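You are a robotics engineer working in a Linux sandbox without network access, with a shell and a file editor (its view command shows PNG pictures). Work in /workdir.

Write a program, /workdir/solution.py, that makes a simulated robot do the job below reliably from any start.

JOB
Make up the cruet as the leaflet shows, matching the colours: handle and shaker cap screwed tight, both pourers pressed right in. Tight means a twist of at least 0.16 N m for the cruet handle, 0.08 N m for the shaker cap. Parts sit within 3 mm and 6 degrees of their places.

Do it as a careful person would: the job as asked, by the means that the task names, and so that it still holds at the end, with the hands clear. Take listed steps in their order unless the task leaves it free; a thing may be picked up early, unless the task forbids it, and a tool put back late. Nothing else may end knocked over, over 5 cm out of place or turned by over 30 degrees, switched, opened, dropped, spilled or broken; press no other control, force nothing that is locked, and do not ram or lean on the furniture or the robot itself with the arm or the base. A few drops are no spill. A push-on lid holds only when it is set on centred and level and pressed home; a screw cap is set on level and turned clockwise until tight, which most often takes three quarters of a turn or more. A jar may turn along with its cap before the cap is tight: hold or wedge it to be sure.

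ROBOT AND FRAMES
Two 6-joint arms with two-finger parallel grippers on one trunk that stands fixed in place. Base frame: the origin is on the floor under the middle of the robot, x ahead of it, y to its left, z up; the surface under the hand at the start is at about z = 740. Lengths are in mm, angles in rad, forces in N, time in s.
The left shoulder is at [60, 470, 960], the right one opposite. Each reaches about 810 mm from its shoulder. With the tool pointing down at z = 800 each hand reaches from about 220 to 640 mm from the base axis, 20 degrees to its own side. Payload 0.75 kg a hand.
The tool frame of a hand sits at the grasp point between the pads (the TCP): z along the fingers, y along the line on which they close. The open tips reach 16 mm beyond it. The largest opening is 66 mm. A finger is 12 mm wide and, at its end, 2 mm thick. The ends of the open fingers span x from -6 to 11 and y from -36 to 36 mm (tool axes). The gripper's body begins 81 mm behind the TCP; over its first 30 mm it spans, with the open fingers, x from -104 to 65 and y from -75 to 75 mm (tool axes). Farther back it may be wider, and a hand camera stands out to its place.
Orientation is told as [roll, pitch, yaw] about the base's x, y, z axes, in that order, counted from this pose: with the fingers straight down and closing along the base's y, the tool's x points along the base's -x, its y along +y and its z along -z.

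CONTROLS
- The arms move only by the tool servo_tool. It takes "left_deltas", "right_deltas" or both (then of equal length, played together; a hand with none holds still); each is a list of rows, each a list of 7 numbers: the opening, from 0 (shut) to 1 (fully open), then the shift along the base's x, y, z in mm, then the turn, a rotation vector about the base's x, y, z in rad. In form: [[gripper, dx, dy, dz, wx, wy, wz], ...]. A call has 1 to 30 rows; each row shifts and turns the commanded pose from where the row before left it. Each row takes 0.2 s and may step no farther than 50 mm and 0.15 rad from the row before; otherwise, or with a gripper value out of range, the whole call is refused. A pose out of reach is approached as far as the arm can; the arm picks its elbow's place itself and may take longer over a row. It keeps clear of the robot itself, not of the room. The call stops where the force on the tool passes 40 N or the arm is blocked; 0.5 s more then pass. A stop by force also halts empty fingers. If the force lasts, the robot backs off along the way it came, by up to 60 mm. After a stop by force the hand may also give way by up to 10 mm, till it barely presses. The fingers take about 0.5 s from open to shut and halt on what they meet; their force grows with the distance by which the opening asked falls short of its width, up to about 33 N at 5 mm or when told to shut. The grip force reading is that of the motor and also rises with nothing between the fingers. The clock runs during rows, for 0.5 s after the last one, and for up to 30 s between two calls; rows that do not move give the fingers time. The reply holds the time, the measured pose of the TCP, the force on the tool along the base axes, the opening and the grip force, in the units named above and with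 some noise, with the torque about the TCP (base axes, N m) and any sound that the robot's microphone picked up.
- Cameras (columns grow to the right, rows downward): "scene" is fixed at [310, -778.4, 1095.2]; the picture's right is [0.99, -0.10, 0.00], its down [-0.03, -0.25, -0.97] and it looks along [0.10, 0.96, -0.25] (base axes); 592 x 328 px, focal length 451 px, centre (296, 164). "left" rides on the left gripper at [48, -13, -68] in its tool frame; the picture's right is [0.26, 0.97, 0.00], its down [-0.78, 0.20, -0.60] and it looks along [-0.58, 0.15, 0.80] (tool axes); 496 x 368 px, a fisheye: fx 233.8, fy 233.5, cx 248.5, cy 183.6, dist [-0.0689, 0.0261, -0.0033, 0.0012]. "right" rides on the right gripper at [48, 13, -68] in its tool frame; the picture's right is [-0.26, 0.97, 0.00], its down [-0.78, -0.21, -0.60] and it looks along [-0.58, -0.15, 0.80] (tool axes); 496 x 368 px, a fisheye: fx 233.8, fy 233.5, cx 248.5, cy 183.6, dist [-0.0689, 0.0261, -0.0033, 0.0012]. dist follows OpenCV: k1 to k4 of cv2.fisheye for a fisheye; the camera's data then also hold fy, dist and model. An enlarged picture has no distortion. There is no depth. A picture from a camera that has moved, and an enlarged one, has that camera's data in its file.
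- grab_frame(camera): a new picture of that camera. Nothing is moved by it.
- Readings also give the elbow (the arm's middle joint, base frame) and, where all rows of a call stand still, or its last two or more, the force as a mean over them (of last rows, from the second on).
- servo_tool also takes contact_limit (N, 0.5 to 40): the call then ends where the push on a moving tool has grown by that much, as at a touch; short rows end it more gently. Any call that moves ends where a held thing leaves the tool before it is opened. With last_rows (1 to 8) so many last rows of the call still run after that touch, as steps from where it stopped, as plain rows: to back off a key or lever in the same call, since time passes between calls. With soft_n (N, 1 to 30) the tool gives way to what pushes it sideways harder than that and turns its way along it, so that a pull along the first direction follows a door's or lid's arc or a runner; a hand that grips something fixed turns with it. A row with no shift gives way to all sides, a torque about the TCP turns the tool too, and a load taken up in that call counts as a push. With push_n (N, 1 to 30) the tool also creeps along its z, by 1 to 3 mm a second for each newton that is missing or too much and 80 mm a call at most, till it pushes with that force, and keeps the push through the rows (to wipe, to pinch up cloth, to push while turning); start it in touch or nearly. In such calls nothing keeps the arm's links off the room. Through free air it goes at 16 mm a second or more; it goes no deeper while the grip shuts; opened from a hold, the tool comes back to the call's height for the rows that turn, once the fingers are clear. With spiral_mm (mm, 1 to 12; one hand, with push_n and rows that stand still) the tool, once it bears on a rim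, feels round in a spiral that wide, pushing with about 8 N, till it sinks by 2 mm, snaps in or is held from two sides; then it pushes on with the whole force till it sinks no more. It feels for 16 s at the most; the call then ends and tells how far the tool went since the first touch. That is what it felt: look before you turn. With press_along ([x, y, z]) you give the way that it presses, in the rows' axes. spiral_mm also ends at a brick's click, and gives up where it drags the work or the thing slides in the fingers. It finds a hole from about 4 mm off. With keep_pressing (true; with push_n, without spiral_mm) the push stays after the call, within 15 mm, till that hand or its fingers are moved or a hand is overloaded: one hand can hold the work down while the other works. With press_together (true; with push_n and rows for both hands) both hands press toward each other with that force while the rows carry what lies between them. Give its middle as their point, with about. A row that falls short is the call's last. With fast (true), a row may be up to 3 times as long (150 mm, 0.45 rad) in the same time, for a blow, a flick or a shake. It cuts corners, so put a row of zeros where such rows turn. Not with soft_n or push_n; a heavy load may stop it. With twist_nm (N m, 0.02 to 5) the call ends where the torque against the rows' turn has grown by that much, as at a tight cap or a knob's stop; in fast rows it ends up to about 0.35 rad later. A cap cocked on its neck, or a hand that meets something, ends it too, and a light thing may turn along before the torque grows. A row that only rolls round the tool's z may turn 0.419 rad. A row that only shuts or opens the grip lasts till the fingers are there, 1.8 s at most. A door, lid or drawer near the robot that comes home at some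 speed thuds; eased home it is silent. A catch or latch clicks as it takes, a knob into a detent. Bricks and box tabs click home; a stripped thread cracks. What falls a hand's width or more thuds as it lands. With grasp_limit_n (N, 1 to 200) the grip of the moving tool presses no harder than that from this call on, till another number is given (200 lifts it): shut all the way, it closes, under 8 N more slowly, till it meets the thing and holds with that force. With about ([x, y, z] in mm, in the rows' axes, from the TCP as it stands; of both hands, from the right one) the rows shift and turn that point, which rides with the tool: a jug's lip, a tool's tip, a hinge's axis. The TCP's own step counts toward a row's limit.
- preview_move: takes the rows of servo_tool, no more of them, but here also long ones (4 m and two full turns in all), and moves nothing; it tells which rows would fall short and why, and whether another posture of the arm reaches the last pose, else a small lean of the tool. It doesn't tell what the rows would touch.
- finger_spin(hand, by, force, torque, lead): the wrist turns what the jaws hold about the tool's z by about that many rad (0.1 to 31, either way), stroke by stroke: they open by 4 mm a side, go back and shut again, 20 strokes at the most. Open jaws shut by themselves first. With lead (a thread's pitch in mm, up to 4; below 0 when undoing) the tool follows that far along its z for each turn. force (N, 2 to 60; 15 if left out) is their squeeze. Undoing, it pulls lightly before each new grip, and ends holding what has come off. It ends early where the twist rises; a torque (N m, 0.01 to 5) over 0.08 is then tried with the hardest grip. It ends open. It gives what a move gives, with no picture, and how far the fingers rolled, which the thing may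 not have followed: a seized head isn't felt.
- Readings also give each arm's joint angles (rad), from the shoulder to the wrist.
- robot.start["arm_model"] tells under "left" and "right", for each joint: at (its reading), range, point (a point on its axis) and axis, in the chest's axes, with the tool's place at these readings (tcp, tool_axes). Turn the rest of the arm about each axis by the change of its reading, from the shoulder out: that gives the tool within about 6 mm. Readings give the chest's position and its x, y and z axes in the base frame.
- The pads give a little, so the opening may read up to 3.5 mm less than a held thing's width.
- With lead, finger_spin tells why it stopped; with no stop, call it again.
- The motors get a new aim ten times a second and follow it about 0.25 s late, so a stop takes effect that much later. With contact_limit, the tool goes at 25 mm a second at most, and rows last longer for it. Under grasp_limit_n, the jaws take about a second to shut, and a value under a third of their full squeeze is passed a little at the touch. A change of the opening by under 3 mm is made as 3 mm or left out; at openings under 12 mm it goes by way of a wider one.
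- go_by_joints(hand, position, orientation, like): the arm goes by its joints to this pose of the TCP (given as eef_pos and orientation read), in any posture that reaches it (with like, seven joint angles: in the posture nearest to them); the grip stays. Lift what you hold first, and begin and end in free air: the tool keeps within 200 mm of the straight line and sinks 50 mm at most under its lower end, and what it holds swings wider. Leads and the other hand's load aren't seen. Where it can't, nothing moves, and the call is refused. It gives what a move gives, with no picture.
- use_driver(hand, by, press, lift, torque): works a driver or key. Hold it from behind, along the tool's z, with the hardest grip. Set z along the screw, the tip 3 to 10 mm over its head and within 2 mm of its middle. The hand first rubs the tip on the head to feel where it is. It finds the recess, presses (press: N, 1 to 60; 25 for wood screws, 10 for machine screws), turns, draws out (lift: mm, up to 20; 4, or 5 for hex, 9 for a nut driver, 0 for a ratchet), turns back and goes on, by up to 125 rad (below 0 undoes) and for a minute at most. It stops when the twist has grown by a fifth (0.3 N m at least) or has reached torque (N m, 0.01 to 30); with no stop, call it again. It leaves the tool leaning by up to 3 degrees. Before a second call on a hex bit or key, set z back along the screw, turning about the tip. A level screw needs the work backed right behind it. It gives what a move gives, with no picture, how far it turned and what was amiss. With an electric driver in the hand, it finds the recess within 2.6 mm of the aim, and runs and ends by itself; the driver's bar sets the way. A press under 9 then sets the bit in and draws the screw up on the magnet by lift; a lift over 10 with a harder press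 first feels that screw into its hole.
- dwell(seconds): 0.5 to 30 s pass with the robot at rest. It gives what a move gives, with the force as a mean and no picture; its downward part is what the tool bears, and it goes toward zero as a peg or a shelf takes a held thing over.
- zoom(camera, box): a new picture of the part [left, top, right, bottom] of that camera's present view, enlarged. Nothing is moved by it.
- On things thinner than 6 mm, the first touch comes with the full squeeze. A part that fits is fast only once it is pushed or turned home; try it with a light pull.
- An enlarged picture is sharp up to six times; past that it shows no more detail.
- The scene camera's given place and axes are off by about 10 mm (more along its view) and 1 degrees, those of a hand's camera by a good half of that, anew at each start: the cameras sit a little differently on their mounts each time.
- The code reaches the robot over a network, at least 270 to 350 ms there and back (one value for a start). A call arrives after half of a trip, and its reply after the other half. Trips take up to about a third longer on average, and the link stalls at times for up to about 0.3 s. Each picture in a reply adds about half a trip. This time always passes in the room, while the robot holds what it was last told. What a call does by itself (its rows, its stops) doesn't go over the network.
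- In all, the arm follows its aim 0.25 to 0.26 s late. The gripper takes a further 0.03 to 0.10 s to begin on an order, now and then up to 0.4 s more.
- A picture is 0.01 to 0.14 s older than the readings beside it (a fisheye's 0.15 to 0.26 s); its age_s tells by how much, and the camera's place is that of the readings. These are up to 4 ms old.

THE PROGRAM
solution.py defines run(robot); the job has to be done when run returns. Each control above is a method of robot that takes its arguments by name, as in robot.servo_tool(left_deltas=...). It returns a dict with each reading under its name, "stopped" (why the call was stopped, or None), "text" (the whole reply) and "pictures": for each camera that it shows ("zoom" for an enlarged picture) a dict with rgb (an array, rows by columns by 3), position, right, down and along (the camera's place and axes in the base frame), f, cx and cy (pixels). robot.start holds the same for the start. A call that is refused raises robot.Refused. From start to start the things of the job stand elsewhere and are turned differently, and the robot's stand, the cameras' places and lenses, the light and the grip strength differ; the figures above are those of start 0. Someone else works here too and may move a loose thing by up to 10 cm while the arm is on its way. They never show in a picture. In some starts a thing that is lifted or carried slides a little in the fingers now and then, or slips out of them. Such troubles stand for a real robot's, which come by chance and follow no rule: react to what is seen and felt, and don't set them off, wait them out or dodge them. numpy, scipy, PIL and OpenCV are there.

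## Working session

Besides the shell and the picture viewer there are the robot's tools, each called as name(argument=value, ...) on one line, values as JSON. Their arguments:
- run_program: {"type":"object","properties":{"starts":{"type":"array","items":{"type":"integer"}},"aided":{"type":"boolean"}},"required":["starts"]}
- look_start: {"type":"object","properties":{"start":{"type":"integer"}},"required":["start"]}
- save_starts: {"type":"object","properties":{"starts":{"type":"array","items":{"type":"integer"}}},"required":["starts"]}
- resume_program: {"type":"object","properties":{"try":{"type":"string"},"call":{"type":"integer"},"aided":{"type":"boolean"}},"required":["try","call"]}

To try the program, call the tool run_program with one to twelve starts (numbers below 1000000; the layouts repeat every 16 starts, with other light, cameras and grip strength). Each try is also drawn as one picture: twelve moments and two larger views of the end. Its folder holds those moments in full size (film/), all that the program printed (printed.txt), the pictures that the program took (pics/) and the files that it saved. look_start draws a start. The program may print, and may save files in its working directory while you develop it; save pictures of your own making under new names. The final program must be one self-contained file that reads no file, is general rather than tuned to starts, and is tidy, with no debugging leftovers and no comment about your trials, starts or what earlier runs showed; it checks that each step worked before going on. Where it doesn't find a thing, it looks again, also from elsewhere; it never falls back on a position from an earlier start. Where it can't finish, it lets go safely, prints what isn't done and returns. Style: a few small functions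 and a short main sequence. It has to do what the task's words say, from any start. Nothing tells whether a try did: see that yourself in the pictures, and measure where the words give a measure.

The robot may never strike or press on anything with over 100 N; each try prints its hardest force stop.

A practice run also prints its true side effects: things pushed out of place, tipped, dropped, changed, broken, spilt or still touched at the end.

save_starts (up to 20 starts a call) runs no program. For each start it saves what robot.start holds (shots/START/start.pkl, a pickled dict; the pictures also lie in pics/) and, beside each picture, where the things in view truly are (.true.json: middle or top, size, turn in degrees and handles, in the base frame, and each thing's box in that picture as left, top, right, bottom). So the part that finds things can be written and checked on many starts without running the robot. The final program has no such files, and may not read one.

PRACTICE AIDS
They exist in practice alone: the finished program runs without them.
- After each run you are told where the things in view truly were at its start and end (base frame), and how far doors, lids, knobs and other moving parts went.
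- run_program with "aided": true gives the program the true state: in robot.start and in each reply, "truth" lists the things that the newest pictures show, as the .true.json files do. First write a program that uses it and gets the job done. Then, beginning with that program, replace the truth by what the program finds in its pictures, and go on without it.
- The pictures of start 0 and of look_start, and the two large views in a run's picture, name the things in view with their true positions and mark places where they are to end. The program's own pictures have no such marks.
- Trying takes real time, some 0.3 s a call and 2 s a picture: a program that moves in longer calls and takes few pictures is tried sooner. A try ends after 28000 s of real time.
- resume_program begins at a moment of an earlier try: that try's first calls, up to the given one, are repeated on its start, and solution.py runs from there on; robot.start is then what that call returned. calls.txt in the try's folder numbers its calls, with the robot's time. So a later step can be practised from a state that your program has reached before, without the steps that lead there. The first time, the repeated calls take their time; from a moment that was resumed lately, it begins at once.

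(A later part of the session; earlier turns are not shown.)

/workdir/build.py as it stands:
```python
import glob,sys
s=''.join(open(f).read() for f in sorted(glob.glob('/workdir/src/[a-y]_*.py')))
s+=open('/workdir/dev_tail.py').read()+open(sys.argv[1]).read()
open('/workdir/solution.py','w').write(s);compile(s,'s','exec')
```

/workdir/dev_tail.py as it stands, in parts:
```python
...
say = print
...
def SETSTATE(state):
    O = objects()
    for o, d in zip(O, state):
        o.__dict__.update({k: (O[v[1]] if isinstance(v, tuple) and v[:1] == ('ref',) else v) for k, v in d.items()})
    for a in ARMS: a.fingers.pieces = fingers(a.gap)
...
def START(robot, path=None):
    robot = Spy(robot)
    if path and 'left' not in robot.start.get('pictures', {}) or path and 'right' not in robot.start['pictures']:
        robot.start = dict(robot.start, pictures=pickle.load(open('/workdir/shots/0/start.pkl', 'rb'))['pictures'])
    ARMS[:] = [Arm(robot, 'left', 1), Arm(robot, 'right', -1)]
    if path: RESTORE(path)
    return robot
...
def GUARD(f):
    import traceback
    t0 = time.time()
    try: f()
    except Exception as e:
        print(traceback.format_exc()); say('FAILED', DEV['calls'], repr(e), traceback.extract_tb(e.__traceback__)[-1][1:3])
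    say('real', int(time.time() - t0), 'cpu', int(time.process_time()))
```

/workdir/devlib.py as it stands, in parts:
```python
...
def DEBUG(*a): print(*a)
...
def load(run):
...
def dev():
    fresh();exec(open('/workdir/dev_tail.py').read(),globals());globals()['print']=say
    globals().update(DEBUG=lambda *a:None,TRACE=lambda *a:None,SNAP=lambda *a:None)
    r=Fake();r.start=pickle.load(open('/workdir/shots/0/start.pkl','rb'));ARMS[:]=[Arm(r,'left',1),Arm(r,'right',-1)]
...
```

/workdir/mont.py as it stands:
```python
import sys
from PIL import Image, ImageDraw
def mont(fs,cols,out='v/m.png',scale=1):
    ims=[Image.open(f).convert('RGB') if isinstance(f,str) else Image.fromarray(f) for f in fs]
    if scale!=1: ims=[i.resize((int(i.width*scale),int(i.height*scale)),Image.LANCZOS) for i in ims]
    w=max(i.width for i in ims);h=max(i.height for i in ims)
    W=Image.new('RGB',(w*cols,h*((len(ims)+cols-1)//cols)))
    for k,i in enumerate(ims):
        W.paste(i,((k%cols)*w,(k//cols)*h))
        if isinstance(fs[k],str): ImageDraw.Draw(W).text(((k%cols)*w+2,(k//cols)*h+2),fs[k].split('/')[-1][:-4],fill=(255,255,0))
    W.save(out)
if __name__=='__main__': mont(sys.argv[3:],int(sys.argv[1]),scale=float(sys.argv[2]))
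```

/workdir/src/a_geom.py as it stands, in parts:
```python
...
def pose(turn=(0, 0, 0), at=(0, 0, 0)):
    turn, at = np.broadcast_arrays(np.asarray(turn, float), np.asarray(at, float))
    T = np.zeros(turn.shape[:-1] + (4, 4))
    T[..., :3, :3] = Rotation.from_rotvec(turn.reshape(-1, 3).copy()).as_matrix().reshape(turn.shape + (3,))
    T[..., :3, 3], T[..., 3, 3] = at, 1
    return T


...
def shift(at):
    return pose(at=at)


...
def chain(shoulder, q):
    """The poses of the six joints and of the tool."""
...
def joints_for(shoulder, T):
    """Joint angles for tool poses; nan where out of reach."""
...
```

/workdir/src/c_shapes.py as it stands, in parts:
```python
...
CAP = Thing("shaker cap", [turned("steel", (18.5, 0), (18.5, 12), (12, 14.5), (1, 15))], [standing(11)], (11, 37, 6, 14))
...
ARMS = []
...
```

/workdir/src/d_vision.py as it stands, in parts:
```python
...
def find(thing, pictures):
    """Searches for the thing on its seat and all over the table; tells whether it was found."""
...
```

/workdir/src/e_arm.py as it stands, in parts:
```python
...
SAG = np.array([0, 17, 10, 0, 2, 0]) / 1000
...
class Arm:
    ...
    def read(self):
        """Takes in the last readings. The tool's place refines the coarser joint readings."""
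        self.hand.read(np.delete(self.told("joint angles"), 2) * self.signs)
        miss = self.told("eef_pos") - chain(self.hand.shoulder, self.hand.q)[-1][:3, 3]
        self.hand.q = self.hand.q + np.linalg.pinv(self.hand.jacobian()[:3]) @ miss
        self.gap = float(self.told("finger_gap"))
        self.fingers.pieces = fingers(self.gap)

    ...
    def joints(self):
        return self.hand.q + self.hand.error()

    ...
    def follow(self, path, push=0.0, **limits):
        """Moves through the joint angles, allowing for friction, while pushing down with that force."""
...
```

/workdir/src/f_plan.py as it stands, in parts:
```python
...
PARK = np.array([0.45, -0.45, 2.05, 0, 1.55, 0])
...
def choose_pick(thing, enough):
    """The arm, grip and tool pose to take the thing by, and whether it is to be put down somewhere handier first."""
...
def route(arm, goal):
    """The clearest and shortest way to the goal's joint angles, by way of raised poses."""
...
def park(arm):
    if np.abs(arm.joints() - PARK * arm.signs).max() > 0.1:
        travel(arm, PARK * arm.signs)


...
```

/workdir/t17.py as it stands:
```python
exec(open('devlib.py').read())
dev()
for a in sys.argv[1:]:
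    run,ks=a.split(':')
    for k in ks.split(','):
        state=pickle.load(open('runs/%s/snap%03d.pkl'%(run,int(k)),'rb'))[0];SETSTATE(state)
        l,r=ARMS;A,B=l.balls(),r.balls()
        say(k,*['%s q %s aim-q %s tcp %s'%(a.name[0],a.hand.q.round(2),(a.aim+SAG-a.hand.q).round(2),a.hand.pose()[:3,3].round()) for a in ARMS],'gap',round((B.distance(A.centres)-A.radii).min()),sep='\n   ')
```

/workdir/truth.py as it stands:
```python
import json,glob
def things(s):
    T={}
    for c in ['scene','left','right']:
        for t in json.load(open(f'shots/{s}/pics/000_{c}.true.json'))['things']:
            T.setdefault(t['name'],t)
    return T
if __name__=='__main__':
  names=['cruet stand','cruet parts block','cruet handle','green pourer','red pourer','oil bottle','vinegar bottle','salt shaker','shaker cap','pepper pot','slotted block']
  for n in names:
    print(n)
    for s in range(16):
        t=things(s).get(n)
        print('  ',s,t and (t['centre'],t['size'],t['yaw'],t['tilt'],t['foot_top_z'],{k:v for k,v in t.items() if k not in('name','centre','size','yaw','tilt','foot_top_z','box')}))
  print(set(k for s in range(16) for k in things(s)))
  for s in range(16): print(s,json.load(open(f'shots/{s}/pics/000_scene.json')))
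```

```bash
cd /workdir; L(){ grep -v "  still\|# stock\|off seat" runs/030_start$1/log.txt | cut -c1-130; }; echo == 35; L 35 | awk '/MARK done salt/{f=1} f' | head -40; echo == 45;  L 45 | awk '/MARK done red/{f=1} f' | head -26; grep "off seat salt" runs/030_start45/log.txt | head -5; echo == 43; L 43 | grep -B4 -A3 -m1 ^Trouble
```

```text
== 35
MARK done salt shaker call 686 t 1369.6
  route 1288.0
 fetch shaker cap 3.04
 pick shaker cap left 37 tilt 15.0
  route 526.0
  look 694 shaker 0.93
  look 696 shaker 0.03 shaker*3 0.07 shaker*8 0.15
Trouble: the shaker cap isn't where it was
MARK trouble call 696 t 1404.9
MARK stock call 726 t 1476.9
 fetch shaker cap 3.04
 pick shaker cap left 37 tilt 15.0
  look 730 shaker - shaker*3 - shaker*8 -
  look 732 shaker 0.85
  # at shaker  err [-0.7  0.2  0.6] tilt 0.7 0 true 303 189 747 yaw -177
  gap 0.0 21.4 [-2.1  4.5  3.5]
Trouble: missed the shaker cap
MARK trouble call 738 t 1503.4
find shaker cap [0.37, 0.82]
find green pourer [0.16, 0.26, 0.23, 0.34, 0.29]
find oil bottle [0.17, 0.32, 0.3, 0.29, 0.31]
find green pourer [0.39, 0.38, 0.38, 0.28]
find oil bottle [0.16, 0.38, 0.34, 0.32, 0.3, 0.25]
find green pourer [0.09, 0.2, 0.28, 0.25, 0.26]
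Trouble: can't find the green pourer
MARK trouble call 829 t 1720.4
find green pourer [0.14, 0.25, 0.17, 0.22, 0.27]
find green pourer [0.04, 0.23, 0.23, 0.3, 0.29]
find oil bottle [0.23, 0.33, 0.24, 0.35, 0.23]
find green pourer [0.47, 0.22, 0.17, 0.26]
Trouble: can't find the oil bottle
MARK trouble call 917 t 1937.0
find oil bottle [0.27, 0.32, 0.43, 0.44, 0.17, 0.22, 0.26]
find green pourer [0.19, 0.25, 0.23, 0.22, 0.28]
find oil bottle [0.12, 0.39, 0.37, 0.38, 0.3, 0.19]
find green pourer [0.11, 0.27, 0.41, 0.25, 0.35]
MARK stock call 974 t 2079.3
 fetch oil bottle 3.15
 pick oil bottle left 25 tilt 5.0
  look 978 oilbot 0.18 oilbot*3 0.26 oilbot*8 0.22
== 45
MARK done red pourer call 687 t 1435.7
 fetch salt shaker 2.99
 pick salt shaker left 36 tilt -20.0
  look 693 saltsh 0.65 saltsh*3 0.63 saltsh*8 0.61
  look 695 saltsh 0.64 saltsh*3 0.64 saltsh*8 0.64
  # at salt sh err [-1.5  0.2  0.1] tilt 0.5 0 true 338 269 767 yaw 41
  gap 34.7 27.1 [1.2 0.6 2.8]
  off centre -0.2
  look 704 saltsh 0.61 saltsh*3 0.63 saltsh*8 0.61
  # lifted salt sh err [-2.3  0.1  0.8] tilt 0.3 0 true 338 269 809 yaw 41
  spin 1.0
  route 594.0
  look 709 stand 0.65/0.65 saltsh 0.66/0.63 saltsh*3 0.66/0.62 saltsh*8 0.68/0.63
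  look 712 stand 0.66/0.68 saltsh 0.67/0.65
  # over salt sh err [-0.2 -0.1  0.9] tilt 0.3 1 true 311 135 811 yaw -146
  look 726 stand 0.68/0.65 saltsh 0.56/0.44 saltsh*3 0.48/0.26 saltsh*8 0.26/0.46
  down [ 4.8 -1.2  3.5] [-3.   2.4 13.7]
  # down salt sh err [-3.9 -1.  -1.1] tilt 3.7 1 true 311 135 781 yaw -146
MARK down salt shaker call 726 t 1511.1
  look 731 stand 0.69/0.66 saltsh 0.70/0.68
  # released salt sh err [ 0.6 -0.7  0.6] tilt 0.1 0 true 311 134 781 yaw -146
MARK mounted salt shaker call 731 t 1518.1
  # done salt sh err [ 0.6 -0.7  0.6] tilt 0.1 0 true 311 134 781 yaw -146
MARK done salt shaker call 731 t 1518.1
  route 516.0
 fetch shaker cap 3.04
  off seat salt shaker 1.2 0.4 0.2
  off seat salt shaker 0.6 3.2 0.4
  off seat salt shaker 0.6 3.2 0.4
  off seat salt shaker 0.4 4.9 0.5
  off seat salt shaker 0.6 7.0 0.4
== 43
  route 566.0
 fetch shaker cap 3.04
 pick shaker cap left 37 tilt 15.0
  look 567 shaker 0.03 shaker*3 0.02 shaker*8 0.00
Trouble: the shaker cap isn't where it was
MARK trouble call 567 t 1158.3
find shaker cap [0.45, 0.78]
MARK stock call 597 t 1231.7
```

```bash
cd /workdir; grep "# stock shaker\|still shaker\|# stock oil\|# stock green" runs/030_start35/log.txt | head -12; ls runs/030_start35/film | tr '\n' ' '; python3 mont.py 3 0.5 runs/030_start35/look694_0.jpg runs/030_start35/look696_0.jpg runs/030_start35/look730_0.jpg runs/030_start35/look732_0.jpg runs/030_start35/look978_0.jpg; awk '$1>=728 && $1<=740' runs/030_start35/trace.txt | cut -c1-140
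```

```text
  # stock oil bot err [-0.3  2.  -0.1] tilt 0.0 0 true 408 198 793 yaw 103
  # stock shaker  err [-1.7  0.4  0.4] tilt 0.3 0 true 261 159 747 yaw -176
  # stock green p err [0.5 1.6 0.1] tilt 88.2 90 true 525 176 751 yaw 95
  still shaker cap 0.82
  # stock oil bot err [-0.2  1.3 -0.2] tilt 0.2 0 true 408 198 793 yaw 103
  # stock shaker  err [-1.3  0.3  0.3] tilt 0.6 0 true 261 159 747 yaw -176
  # stock green p err [ 0.8  1.  -0.3] tilt 87.5 90 true 525 176 751 yaw 95
  still shaker cap 0.83
  # stock oil bot err [-0.5  0.1  1.2] tilt 0.2 0 true 344 69 807 yaw 20
  # stock shaker  err [-0.6  0.7  0.6] tilt 0.6 0 true 303 189 747 yaw -177
  # stock green p err [-0.7 -0.   0.8] tilt 0.2 0 true 344 69 876 yaw 43
  still shaker cap 0.0
00_0s.png 01_97s.png 02_155s.png 03_335s.png 04_683s.png 05_942s.png 06_1290s.png 07_1594s.png 08_2184s.png 09_2996s.png 10_3322s.png 11_3799s.png 732     glide 31.5 inf [-14.1 -14.1  -5.   29.4 -61.5  34.8] [ 1.8 -0.8  2.1]
733     glide 27.9 25.5 [ -7.3  -7.7  -2.6  60.6 -75.1  10.2] [ 0.7 -0.5  1.7]
734     glide 24.1 19.5 [ -3.2  -3.9  -1.2  75.4 -86.2   1.2] [1.  0.1 1.7]
735     glide 20.7 13.5 [ -0.2  -2.1  -0.2  79.6 -94.9   7.8] [0.1 1.  2.4]
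736     glide 16.4 7.5 [  1.4  -0.8   0.3  81.9 -96.7  13.8] [-1.7  2.1  2.1]
737     glide 12.0 2.0 [   3.3   -0.3    0.8   78.5 -101.8   27.1] [-2.3  3.2  1.5]
```

View /workdir/v/m.png

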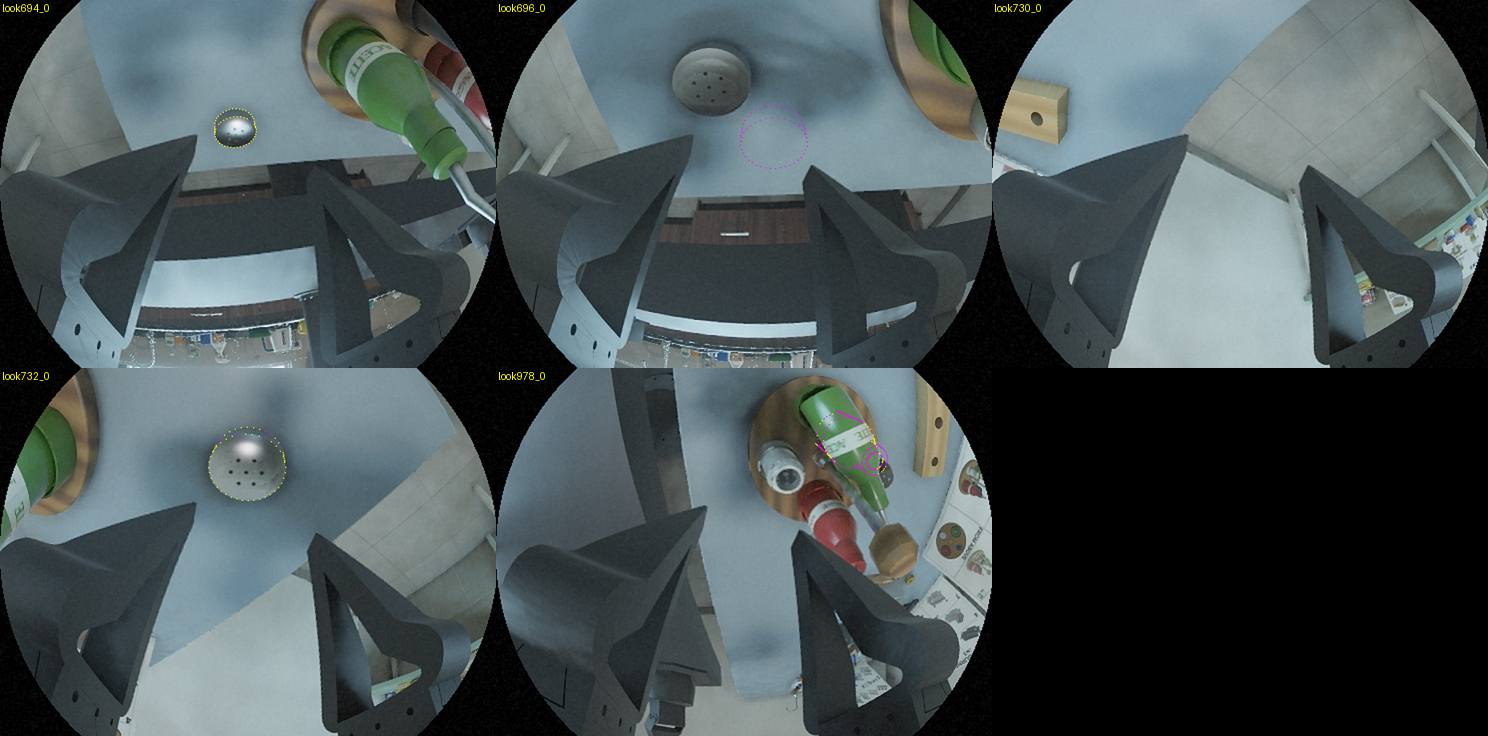

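```bash
cd /workdir; python3 t17.py 030_start35:686,694,696,730,732 | grep -v "gap\|^   [0-9]*$"; sed -n '686,697p;726,731p' runs/030_start35/calls.txt | tr '\n' ';'; cat > t18.py <<'E'
exec(open('devlib.py').read())
dev();DEBUG=say
state=pickle.load(open('runs/030_start35/mark726.pkl','rb'))[0];SETSTATE(state)
arm,g,tool,_=choose_pick(CAP,1.8);arm.gap=g.opening
goal=arm.joints_for(CAP.pose()@tool@shift(-45*Z))
for q in route(arm,goal): say(q.round(2),chain(arm.hand.shoulder,q)[-1][:3,3].round())
E
python3 t18.py
```

```text
686
   l q [-1.25  0.82  1.09  0.35  1.38  1.15] aim-q [-0.   -0.02 -0.01 -0.    0.    0.02] tcp [286.  -4. 836.]
   r q [ 0.84  0.27  2.21  1.61  0.42 -2.08] aim-q [ 0.01  0.01  0.01  0.02 -0.   -0.01] tcp [298. -95. 854.]
694
   l q [-0.72  0.45  1.66 -0.3   1.22  2.83] aim-q [ 0.   -0.23  0.38  0.06 -0.08 -0.49] tcp [334. 159. 862.]
   r q [ 0.46 -0.47  2.06 -0.    1.57 -0.03] aim-q [-0.    0.    0.   -0.    0.    0.01] tcp [ 254. -372. 1050.]
696
   l q [-0.87  0.5   1.83 -0.14  1.05  2.72] aim-q [-0.04 -0.19  0.37  0.05 -0.1  -0.56] tcp [283. 170. 797.]
   r q [ 0.46 -0.47  2.06 -0.    1.57 -0.02] aim-q [-0.    0.    0.   -0.    0.01  0.01] tcp [ 255. -372. 1050.]
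730
   l q [-0.67  0.36  1.81  0.29  1.09 -1.29] aim-q [ 0.07 -0.3   0.43  0.04 -0.23 -0.49] tcp [399. 264. 860.]
   r q [ 0.46 -0.47  2.05 -0.03  1.57 -0.  ] aim-q [-0.    0.01  0.01  0.    0.   -0.  ] tcp [ 257. -376. 1051.]
732
   l q [-0.92  0.35  2.09  0.32  0.66 -1.5 ] aim-q [-0.02 -0.25  0.44  0.18 -0.24 -0.71] tcp [315. 202. 797.]
   r q [ 0.46 -0.47  2.05 -0.03  1.57 -0.  ] aim-q [-0.    0.01  0.    0.    0.   -0.  ] tcp [ 257. -376. 1051.]
686 1370.4 s grab_frame;687 1377.0 s servo_tool;688 1380.2 s servo_tool;689 1387.0 s servo_tool;690 1388.8 s servo_tool;691 1390.8 s servo_tool;692 1398.1 s servo_tool;693 1401.4 s servo_tool;694 1401.7 s grab_frame;695 1404.9 s servo_tool;696 1405.2 s grab_frame;697 1412.5 s servo_tool;726 1476.9 s servo_tool;727 1484.1 s servo_tool;728 1486.1 s servo_tool;729 1492.3 s servo_tool;730 1492.6 s grab_frame;731 1496.2 s servo_tool; fetch shaker cap 3.04
[-0.67 -0.45  2.2   0.03  1.38 -0.24] [ 237.  338. 1002.]
[-1.02  0.34  2.09  0.42  0.69 -1.67] [296. 187. 804.]
```

```bash
cd /workdir; cat > t18.py <<'E'
exec(open('devlib.py').read())
dev();DEBUG=say
for f in ('35/mark686','42/mark308'):
    state=pickle.load(open('runs/030_start%s.pkl'%f,'rb'))[0];SETSTATE(state)
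    arm=ARMS[0]
    if '42' in f: arm.hand.q=arm.joints_for(shift(30*Z)@chain(arm.hand.shoulder,arm.hand.q)[-1])
    for q in route(arm,PARK*arm.signs): say(q.round(2),chain(arm.hand.shoulder,q)[-1][:3,3].round())
m=pickle.load(open('shots/0/start.pkl','rb'))['arm_model']['left']
say({k:v for k,v in m.items() if k!='joints'} if isinstance(m,dict) else '');say(m['joints'] if isinstance(m,dict) and 'joints' in m else m)
E
python3 t18.py; cat > m2.py <<'E'
def main():
    a=ARMS[0]
    park(a);park(ARMS[1])
    def go(q,name):
        q=np.array(q,float);n=int(np.abs(q-a.joints()).max()/.06)+2
        a.follow(np.linspace(a.joints(),q,n)[1:])
        say(name,a.hand.q.round(2),(a.aim+SAG-a.hand.q).round(2),repr(a.reply['text'][:a.reply['text'].find('left_eef')][:400]),[k for k in a.reply if not k.startswith(('left','right'))])
    go([-.45,-.6,1.7,0,2.6,0],'past q5')
    go([-.45,-.45,2.05,0,1.55,0],'back')
def run(robot):
    START(robot)
    GUARD(main)
E
python3 build.py m2.py
```

```text
  route 1288.0
[-1.25  0.81  1.09  0.35  1.36  1.17] [286.  -4. 836.]
[-1.27  0.57  1.36  0.35  1.34  1.15] [265.  41. 886.]
[-0.45 -0.5   1.11 -0.    2.53  0.  ] [ 133.  435. 1297.]
[-0.45 -0.45  2.05 -0.    1.55 -0.  ] [ 259.  374. 1047.]
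  route 4431.0
[-1.05  0.97  0.86 -0.16  0.64 -2.84] [ 389. -145.  852.]
[-1.05  0.97  0.86 -0.16  0.64 -2.84] [ 389. -145.  852.]
[-0.45 -0.5   1.11 -0.    2.53  0.  ] [ 133.  435. 1297.]
[-0.45 -0.45  2.05 -0.    1.55 -0.  ] [ 259.  374. 1047.]
{'at': [0.89658, 0.2508, 0.0, 1.45229, 0.00035, 1.46224, 0.89291], 'range': [[-3.05433, 3.05433], [-1.81514, 1.22173], [0.0, 0.0], [0.03491, 3.10669], [-3.05433, 3.05433], [-1.8326, 2.19911], [-3.05433, 3.05433]], 'point': [[60.0, 470.0, -48.0], [60.0, 470.0, 0.0], [60.0, 470.0, 0.0], [142.5, 366.8, 275.8], [266.3, 211.9, 249.4], [328.2, 134.5, 236.3], [326.6, 136.4, 131.5]], 'axis': [[0.0, 0.0, -1.0], [0.7812, 0.6243, 0.0], [0.0, 0.0, 0.0], [0.7812, 0.6243, 0.0], [-0.6189, 0.7743, 0.1319], [0.7811, 0.6244, -0.0004], [0.0151, -0.0182, 0.9997]], 'slides': [False, False, False, False, False, False, False], 'tcp': [325.2, 138.1, 36.6], 'tool_axes': [[-0.9999, 0.0026, 0.0143], [0.0029, 0.9998, 0.0182], [-0.0143, 0.0182, -0.9997]]}
{'at': [0.89658, 0.2508, 0.0, 1.45229, 0.00035, 1.46224, 0.89291], 'range': [[-3.05433, 3.05433], [-1.81514, 1.22173], [0.0, 0.0], [0.03491, 3.10669], [-3.05433, 3.05433], [-1.8326, 2.19911], [-3.05433, 3.05433]], 'point': [[60.0, 470.0, -48.0], [60.0, 470.0, 0.0], [60.0, 470.0, 0.0], [142.5, 366.8, 275.8], [266.3, 211.9, 249.4], [328.2, 134.5, 236.3], [326.6, 136.4, 131.5]], 'axis': [[0.0, 0.0, -1.0], [0.7812, 0.6243, 0.0], [0.0, 0.0, 0.0], [0.7812, 0.6243, 0.0], [-0.6189, 0.7743, 0.1319], [0.7811, 0.6244, -0.0004], [0.0151, -0.0182, 0.9997]], 'slides': [False, False, False, False, False, False, False], 'tcp': [325.2, 138.1, 36.6], 'tool_axes': [[-0.9999, 0.0026, 0.0143], [0.0029, 0.9998, 0.0182], [-0.0143, 0.0182, -0.9997]]}
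```

run_program(starts=[0], aided=true)

```text
start 0: the program ran to its end; ended at 13 s after 4 calls; force stops 0; side effects: none; picture: runs/031_start0/film.png
truly, at the start (base frame, mm): cruet stand middle [460.0, 23.0, 756.0], turned -89.0 degrees; oil bottle middle [465.0, 197.0, 793.0], turned 21.0 degrees; vinegar bottle middle [369.0, -204.0, 793.0], turned -140.0 degrees; salt shaker middle [398.0, 200.0, 767.0], turned -84.0 degrees; pepper pot middle [473.0, -201.0, 769.0], turned -108.0 degrees; cruet handle middle [593.0, 25.0, 826.0], turned 90.0 degrees; green pourer middle [607.0, 204.0, 751.0], turned 176.0 degrees; red pourer middle [607.0, -108.0, 751.0], turned 88.0 degrees; shaker cap middle [340.0, 141.0, 747.0], turned 75.0 degrees; burner bar middle [583.0, -258.0, 775.0], turned -90.0 degrees; burner bar middle [583.0, -292.0, 775.0], turned -90.0 degrees; burner bar middle [583.0, -326.0, 775.0], turned -90.0 degrees; slotted block middle [583.0, -292.0, 751.0], turned -90.0 degrees; cruet parts block middle [593.0, 25.0, 751.0], turned -90.0 degrees; thumb nut middle [698.0, -275.0, 747.0], turned 90.0 degrees
truly, at the end (base frame, mm): cruet stand middle [460.0, 23.0, 756.0], turned -89.0 degrees; oil bottle middle [465.0, 197.0, 793.0], turned 21.0 degrees; vinegar bottle middle [369.0, -204.0, 793.0], turned -140.0 degrees; salt shaker middle [398.0, 200.0, 767.0], turned -84.0 degrees; pepper pot middle [473.0, -201.0, 769.0], turned -108.0 degrees; cruet handle middle [593.0, 25.0, 826.0], turned 90.0 degrees; green pourer middle [607.0, 204.0, 751.0], turned 176.0 degrees; red pourer middle [607.0, -108.0, 751.0], turned 88.0 degrees; shaker cap middle [340.0, 141.0, 747.0], turned 75.0 degrees; burner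 bar middle [583.0, -326.0, 775.0], turned -90.0 degrees; burner bar middle [583.0, -292.0, 775.0], turned -90.0 degrees; burner bar middle [583.0, -258.0, 775.0], turned -90.0 degrees; slotted block middle [583.0, -292.0, 751.0], turned -90.0 degrees
past q5 [-0.45 -0.56  1.84  0.    2.19  0.  ] [ 0.   -0.04 -0.15 -0.01  0.42  0.  ] 't: 10.2\n' ['stopped', 'text', 't', 'chest position', 'chest axes', 'truth', 'pictures']
back [-0.45 -0.37  2.02 -0.    1.52  0.  ] [-0.   -0.09 -0.11 -0.01  0.45 -0.  ] 't: 13.2\n' ['stopped', 'text', 't', 'chest position', 'chest axes', 'truth', 'pictures']
real 10 cpu 0
```

```bash
cd /workdir; L(){ grep -v "  still\|# stock\|off seat\|route" runs/030_start$1/log.txt | cut -c1-150; }; for s in 32 44 35 45; do echo == $s; L $s | grep -B4 -A4 "slipped" | grep -v MARK; done; echo == 38; grep "# at handle\|# over handle" runs/030_start38/log.txt | awk '{printf "%s,%s ", $(NF-4),$(NF-3)}'; echo; echo == 44; L 44 | grep "pick\|Troub\|aside\|fetch\|done" | cut -c1-90 | tail -32
```

```text
== 32
  # at handle err [2.6 1.5 0. ] tilt 0.2 0 true 593 25 826 yaw 90
  gap 30.4 29.5 [-7.5  6.3  0.1]
  off centre 1.1
  STOP 45 stopped in row 4 (left hand): the held thing left the tool; the commanded pose is now the measured one
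Trouble: the handle slipped out of the fingers
find handle [0.08, 0.76]
 fetch handle 2.78
== 44
  # at handle err [ 2.9 -3.9 -0.1] tilt 0.1 0 true 579 -60 826 yaw 77
  gap 30.3 32.9 [-9.6 -8.2  1. ]
  off centre 1.1
  STOP 44 stopped in row 4 (right hand): the held thing left the tool; the commanded pose is now the measured one
Trouble: the handle slipped out of the fingers
find handle [0.1, 0.73]
 fetch handle 2.89
== 35
  look 240 pepper 0.73
  # lifted pepper  err [1.9 1.2 0.2] tilt 0.4 0 true 481 -67 806 yaw 33
  spin 1.0
  STOP 241 stopped in row 4 (right hand): the held thing left the tool; the commanded pose is now the measured one
Trouble: the pepper pot slipped out of the fingers
find pepper pot [0.18, 0.18, 0.15, 0.24, 0.3, 0.7]
 fetch pepper pot 1.58
== 45
  look 354 oilbot 0.69
  # lifted oil bot err [-1.6  1.6  0.9] tilt 0.3 0 true 464 308 831 yaw -8
  spin 1.0
  STOP 355 stopped in row 3 (left hand): the held thing left the tool; the commanded pose is now the measured one
Trouble: the oil bottle slipped out of the fingers
find oil bottle [0.16, 0.22, 0.2, 0.16, 0.14, 0.64]
 fetch oil bottle 2.41
--
  look 449 vinegar 0.71
  # lifted vinegar err [2.7 0.4 0.8] tilt 0.4 0 true 526 -77 827 yaw 148
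  spin 0.95
  STOP 450 stopped in row 5 (right hand): the held thing left the tool; the commanded pose is now the measured one
Trouble: the vinegar bottle slipped out of the fingers
find vinegar bottle [0.19, 0.64]
 fetch vinegar bottle 3.04
== 38
593,75 441,66 390,32 393,35 393,38 393,38 394,36 390,36 390,35 390,37 
== 44
  # done oil bot err [-1.1  1.6  1.1] tilt 0.6 0 true 303 -18 807 yaw 46
MARK done oil bottle call 601 t 1285.4
 fetch vinegar bottle 3.1
 pick vinegar bottle right 25 tilt -10.0
  # done vinegar err [ 0.1 -0.6  0.5] tilt 0.4 0 true 417 -4 807 yaw -176
MARK done vinegar bottle call 656 t 1396.5
 fetch green pourer 1.54
 pick green pourer left 23 tilt 105.0
  # done green p err [-0.7  0.9  1.3] tilt 0.2 0 true 303 -17 876 yaw 79
MARK done green pourer call 724 t 1553.9
 fetch red pourer 2.41
 pick red pourer right 23 tilt -75.0
  # done red pou err [  12.6 -130.4  115.4] tilt 1.2 90 true 404 131 752 yaw -123
MARK done red pourer call 789 t 1670.0
 fetch salt shaker 0.0
 pick salt shaker left 36 tilt 45.0
 set aside salt shaker 1.35
  # aside salt sh err [-2.9  1.4 -0.1] tilt 0.0 0 true 301 -211 767 yaw -150
 fetch salt shaker 2.99
 pick salt shaker right 36 tilt -20.0
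  # done salt sh err [-1.1 -0.1  0.9] tilt 0.2 0 true 367 -59 781 yaw 167
MARK done salt shaker call 878 t 1863.7
 fetch shaker cap 0.0
Trouble: no hand can bring the shaker cap to its place
 fetch shaker cap 1.75
 pick shaker cap left 37 tilt nan
 set aside shaker cap 0.5
  # aside shaker  err [1.2 2.4 0.5] tilt 0.1 0 true 278 145 747 yaw 98
 fetch shaker cap 2.36
 pick shaker cap right 37 tilt 25.0
  # done shaker  err [-0.7 -0.6  0.3] tilt 0.4 0 true 363 -67 808 yaw -148
MARK done shaker cap call 1125 t 2340.9
```

```bash
cd /workdir; awk '/MARK done green/{f=1} /MARK done red/{f=0} f' runs/030_start44/log.txt | cut -c1-190; grep "still red\|off seat red" runs/030_start44/log.txt | tail -6; ls runs/030_start44/look7[2-8]* | tr '\n' ' '
```

```text
MARK done green pourer call 724 t 1553.9
  route 606.0
 fetch red pourer 2.41
 pick red pourer right 23 tilt -75.0
  look 731 redpou 0.81
  look 733 redpou 0.74
  # at red pou err [-2.4  0.  -0.3] tilt 87.8 90 true 401 -129 751 yaw -144
  gap 21.5 32.7 [-2.2 -1.5  3. ]
  off centre -0.5
  look 742 redpou 0.70
  # lifted red pou err [-2.2  0.5  0.4] tilt 87.0 90 true 401 -131 789 yaw -145
  spin 1.0
  route 799.0
  look 747 stand 0.48/0.81 stand*3 0.44/0.82 vinegar 0.66/0.64 vinegar*3 0.68/0.64 vinegar*8 0.67/0.63 redpou 0.63/0.71 redpou*3 0.63/0.59 redpou*8 0.64/0.57
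  look 750 stand 0.47/0.71 stand*3 0.46/0.72 vinegar 0.56/0.70 vinegar*3 0.69/0.71 redpou 0.64/0.59 redpou*3 0.67/0.55 redpou*8 0.68/0.54
  # over red pou err [ 0.3 -0.9  1.2] tilt 2.9 2 true 419 -4 904 yaw -95
  look 758 stand 0.53/0.77 stand*3 0.56/0.77 vinegar 0.73/0.64 vinegar*3 0.74/0.74 redpou 0.71/0.66
  down [ 0.4 10.1  1.2] [-2.9 -4.   7.3]
  # down red pou err [ 0.2 -1.1  0.7] tilt 1.6 1 true 418 0 886 yaw -95
MARK down red pourer call 758 t 1621.3
  look 763 stand 0.53/0.77 stand*3 0.45/0.77 vinegar 0.60/0.77 vinegar*3 0.66/0.79 redpou 0.09/0.11 redpou*3 0.22/0.09 redpou*8 0.54/0.22
  # released red pou err [  13.3 -128.   116.5] tilt 1.3 90 true 404 131 752 yaw -123
MARK mounted red pourer call 763 t 1627.8
  stroke left -40.0 190 40
  look 767 stand 0.48 stand*3 0.53 vinegar 0.67 redpou 0.51 redpou*3 0.51 redpou*8 0.51
  look 769 stand 0.64 stand*3 0.62 vinegar 0.71 redpou 0.50 redpou*3 0.50 redpou*8 0.44
  # at red pou err [  12.4 -131.9  115. ] tilt 0.9 90 true 404 131 752 yaw -123
  gap 23.7 32.6 [-5.3  6.4  0.4]
  STOP 783 stopped in row 1 (left hand): the force on the tool passed its limit at 40 N (the readings are from after the stop); the commanded pose is now the measured one
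  pressed 35 False [-0.3  0.3 -4.4]
  look 789 stand 0.65/0.52 stand*3 0.64/0.51 vinegar 0.76/0.67 redpou 0.23/0.36 redpou*3 0.39/0.50 redpou*8 0.48/0.50
  # done red pou err [  12.6 -130.4  115.4] tilt 1.2 90 true 404 131 752 yaw -123
  off seat red pourer 3.4 -9.4 1.4
  off seat red pourer 3.4 -9.4 1.4
  still red pourer 0.43
  off seat red pourer 0.8 -10.0 1.7
  still red pourer 0.39
  off seat red pourer 0.9 -10.2 1.7
  off seat red pourer 0.9 -10.2 1.7
runs/030_start44/look724_0.jpg runs/030_start44/look724_1.jpg runs/030_start44/look731_0.jpg runs/030_start44/look733_0.jpg runs/030_start44/look742_0.jpg runs/030_start44/look747_0.jpg runs/030_start44/look747_1.jpg runs/030_start44/look750_0.jpg runs/030_start44/look750_1.jpg runs/030_start44/look758_0.jpg runs/030_start44/look758_1.jpg runs/030_start44/look763_0.jpg runs/030_start44/look763_1.jpg runs/030_start44/look767_0.jpg runs/030_start44/look769_0.jpg runs/030_start44/look789_0.jpg runs/030_start44/look789_1.jpg 
```

```bash
cd /workdir; ls; wc -l src/*.py; cat src/a_geom.py src/b_belief.py
```

```text
an1.py
an10.py
an11.py
an12.py
an13.py
an14.py
an15.py
an2.py
an3.py
an4.py
an5.py
an6.py
an7.py
an8.py
an9.py
build.py
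cal.pkl
dev0.py
dev_tail.py
devlib.py
ed.py
final.py
kin.py
m1.py
m2.py
meas.py
mont.py
pics
runs
shots
solution.py
src
src_old1
src_old2
src_old3
start0
t1.py
t10.py
t11.py
t12.py
t13.py
t14.py
t15.py
t16.py
t17.py
t18.py
t2.py
t3.py
t4.py
t5.py
t6.py
t7.pkl
t7.py
t8.py
t9.py
truth.py
v
   90 src/a_geom.py
  106 src/b_belief.py
  249 src/c_shapes.py
  300 src/d_vision.py
  141 src/e_arm.py
  208 src/f_plan.py
  346 src/g_steps.py
    8 src/z_run.py
 1448 total
"""Makes up the cruet in the leaflet's order.

The hand cameras find the parts by colour and outline. One filter keeps the parts' poses together with
the arms' and cameras' errors, so every picture also calibrates the robot. Lengths are in mm.
"""
import contextlib
import itertools

import cv2
import numpy as np
from numpy.linalg import inv, norm
from scipy.ndimage import distance_transform_edt, map_coordinates
from scipy.spatial import ConvexHull
from scipy.spatial.distance import cdist
from scipy.spatial.transform import Rotation

X, Y, Z = np.eye(3)
TABLE = 740.0
RANDOM = np.random.default_rng(0)


class Trouble(Exception):
    """A step did not work."""


# ---------------------------------------------------------------- poses (4x4, alone or in stacks)

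def pose(turn=(0, 0, 0), at=(0, 0, 0)):
    turn, at = np.broadcast_arrays(np.asarray(turn, float), np.asarray(at, float))
    T = np.zeros(turn.shape[:-1] + (4, 4))
    T[..., :3, :3] = Rotation.from_rotvec(turn.reshape(-1, 3).copy()).as_matrix().reshape(turn.shape + (3,))
    T[..., :3, 3], T[..., 3, 3] = at, 1
    return T


def about(axis, angle):
    return pose(np.multiply.outer(angle, axis))


def shift(at):
    return pose(at=at)


def carry(T, points):
    return points @ T[..., :3, :3].swapaxes(-1, -2) + T[..., None, :3, 3]


def difference(A, B):
    """The shift and the turn that lead from pose A to pose B."""
    return np.r_[B[:3, 3] - A[:3, 3], Rotation.from_matrix(B[:3, :3] @ A[:3, :3].T).as_rotvec()]


def twists(T):
    """Small shifts and turns in the axes of T, as twists about the base's origin."""
    R = T[:3, :3]
    return np.block([[R, np.cross(T[:3, 3], R.T).T], [0 * R, R]])


DOWN = about(Y, np.pi)

# ---------------------------------------------------------------- the arm's geometry

AXES = np.array([Z, Y, Y, Z, Y, Z])
LINKS = shift([[0, 0, 0], [59.55, 0, 300], [0, 0, 300], [0, 0, 0], [0, 0, 0], [0, 0, 199.8]])
LOWEST = np.array([-3.05, -1.81, 0.5, -3.05, 0.2, -3.05])
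HIGHEST = np.array([3.05, 1.22, 3.10, 3.05, 2.19, 3.05])


def chain(shoulder, q):
    """The poses of the six joints and of the tool."""
    T, frames = shift(shoulder), []
    for i in range(6):
        frames.append(T @ about(AXES[i], q[..., i]))
        T = frames[-1] @ LINKS[i]
    return frames + [T]


def joints_for(shoulder, T):
    """Joint angles for tool poses; nan where out of reach."""
    w = T[..., :3, 3] - 199.8 * T[..., :3, 2] - shoulder
    upper, fore, crook = np.hypot(59.55, 300), 300, np.arctan2(59.55, 300)
    cosine = ((w ** 2).sum(-1) - upper ** 2 - fore ** 2) / (2 * upper * fore)
    bend = np.arccos(np.clip(cosine, -1, 1))
    heading = np.arctan2(w[..., 1], w[..., 0])
    lean = (np.arctan2(norm(w[..., :2], axis=-1), w[..., 2])
            - np.arctan2(fore * np.sin(bend), upper + fore * np.cos(bend)))
    M = about(Y, -lean - bend) @ about(Z, -heading) @ T
    q = np.stack([heading, lean - crook, bend + crook, np.arctan2(M[..., 1, 2], M[..., 0, 2]),
                  np.arccos(np.clip(M[..., 2, 2], -1, 1)), np.arctan2(M[..., 2, 1], -M[..., 2, 0])], -1)
    return np.where((np.abs(cosine) < 1)[..., None], q, np.nan)

# ---------------------------------------------------------------- what is known, and how well

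class Belief:
    """All uncertain numbers and their covariance."""

    def __init__(self):
        self.x, self.cov = np.zeros(0), np.zeros((0, 0))

    def add(self, spread):
        part = slice(len(self.x), len(self.x) + 6)
        self.x, self.cov = np.pad(self.x, (0, 6)), np.pad(self.cov, (0, 6))
        self.loosen(part, spread)
        return part

    def loosen(self, part, spread, keep=1.0):
        self.x[part] *= keep
        self.cov[part] *= np.reshape(keep, (-1, 1))
        self.cov[:, part] *= keep
        self.cov[part, part] += np.diag(np.square(spread))

    def learn(self, H, miss, spread):
        gain = self.cov @ H.T @ inv(H @ self.cov @ H.T + np.diag(np.square(spread)))
        self.x, self.cov = self.x + gain @ miss, self.cov - gain @ H @ self.cov


BELIEF = Belief()


def loose(along, up=None, tilt=0.0, spin=0.0):
    return np.array([along, along, along if up is None else up, tilt, tilt, spin])


class Frame:
    """A pose on a parent frame, uncertain in the parent's axes; it turns about its point `hub`."""
    hub = np.zeros(3)

    def __init__(self, parent=None, local=np.eye(4), spread=loose(0)):
        self.parent, self.local, self.part = parent, local, BELIEF.add(spread)

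    def base(self):
        return self.parent.pose() if self.parent else np.eye(4)

    def pose(self):
        x, at = BELIEF.x[self.part], carry(self.local, self.hub[None])[0]
        return self.base() @ pose(x[3:], at + x[:3]) @ shift(-at) @ self.local

    def pivot(self):
        return twists(self.base() @ shift(carry(self.local, self.hub[None])[0] + BELIEF.x[self.part][:3]))

    def sway(self):
        """How the pose moves with each number of the belief."""
        J = self.parent.sway() if self.parent else np.zeros((6, len(BELIEF.x)))
        J[:, self.part] += self.pivot()
        return J

    def put(self, parent, T, spread):
        """Begins anew at the pose T."""
        self.parent, self.local = parent, inv(parent.pose()) @ T
        BELIEF.loosen(self.part, spread, keep=0)

    def attach(self, parent, spread):
        """Rides on another parent from now on."""
        T, J = self.pose(), self.sway() - parent.sway()
        self.parent, self.local = parent, inv(parent.pose()) @ T
        BELIEF.x[self.part] = 0
        G = np.eye(len(BELIEF.x))
        G[self.part] = inv(self.pivot()) @ J
        BELIEF.cov = G @ BELIEF.cov @ G.T
        BELIEF.loosen(self.part, spread)


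FLOOR = Frame(None, shift(TABLE * Z), loose(0, 3))


class Hand:
    """The tool's frame: the joint readings with their fixed errors and their changing play."""
    PLAY = np.array([2, 2, 2.5, 3, 3, 3]) / 1000

    def __init__(self, shoulder):
        self.shoulder, self.q = shoulder, np.zeros(6)
        self.offset, self.play = BELIEF.add([0.03] * 6), BELIEF.add(self.PLAY)

    def read(self, q):
        keep = np.exp(-0.02 - 3 * np.abs(q - self.q).max())
        BELIEF.loosen(self.play, self.PLAY * np.sqrt(1 - keep ** 2), keep)
        self.q = q

    def error(self):
        return BELIEF.x[self.offset] + BELIEF.x[self.play]

    def pose(self):
        return chain(self.shoulder, self.q + self.error())[-1]

    def screws(self):
        frames = chain(self.shoulder, self.q + self.error())
        return np.transpose([twists(T)[:, 3:] @ axis for T, axis in zip(frames, AXES)])

    def jacobian(self):
        """The TCP's shift and turn for each joint."""
        return twists(shift(-self.pose()[:3, 3])) @ self.screws()

    def sway(self):
        J = np.zeros((6, len(BELIEF.x)))
        J[:, self.offset] = J[:, self.play] = self.screws()
        return J
```

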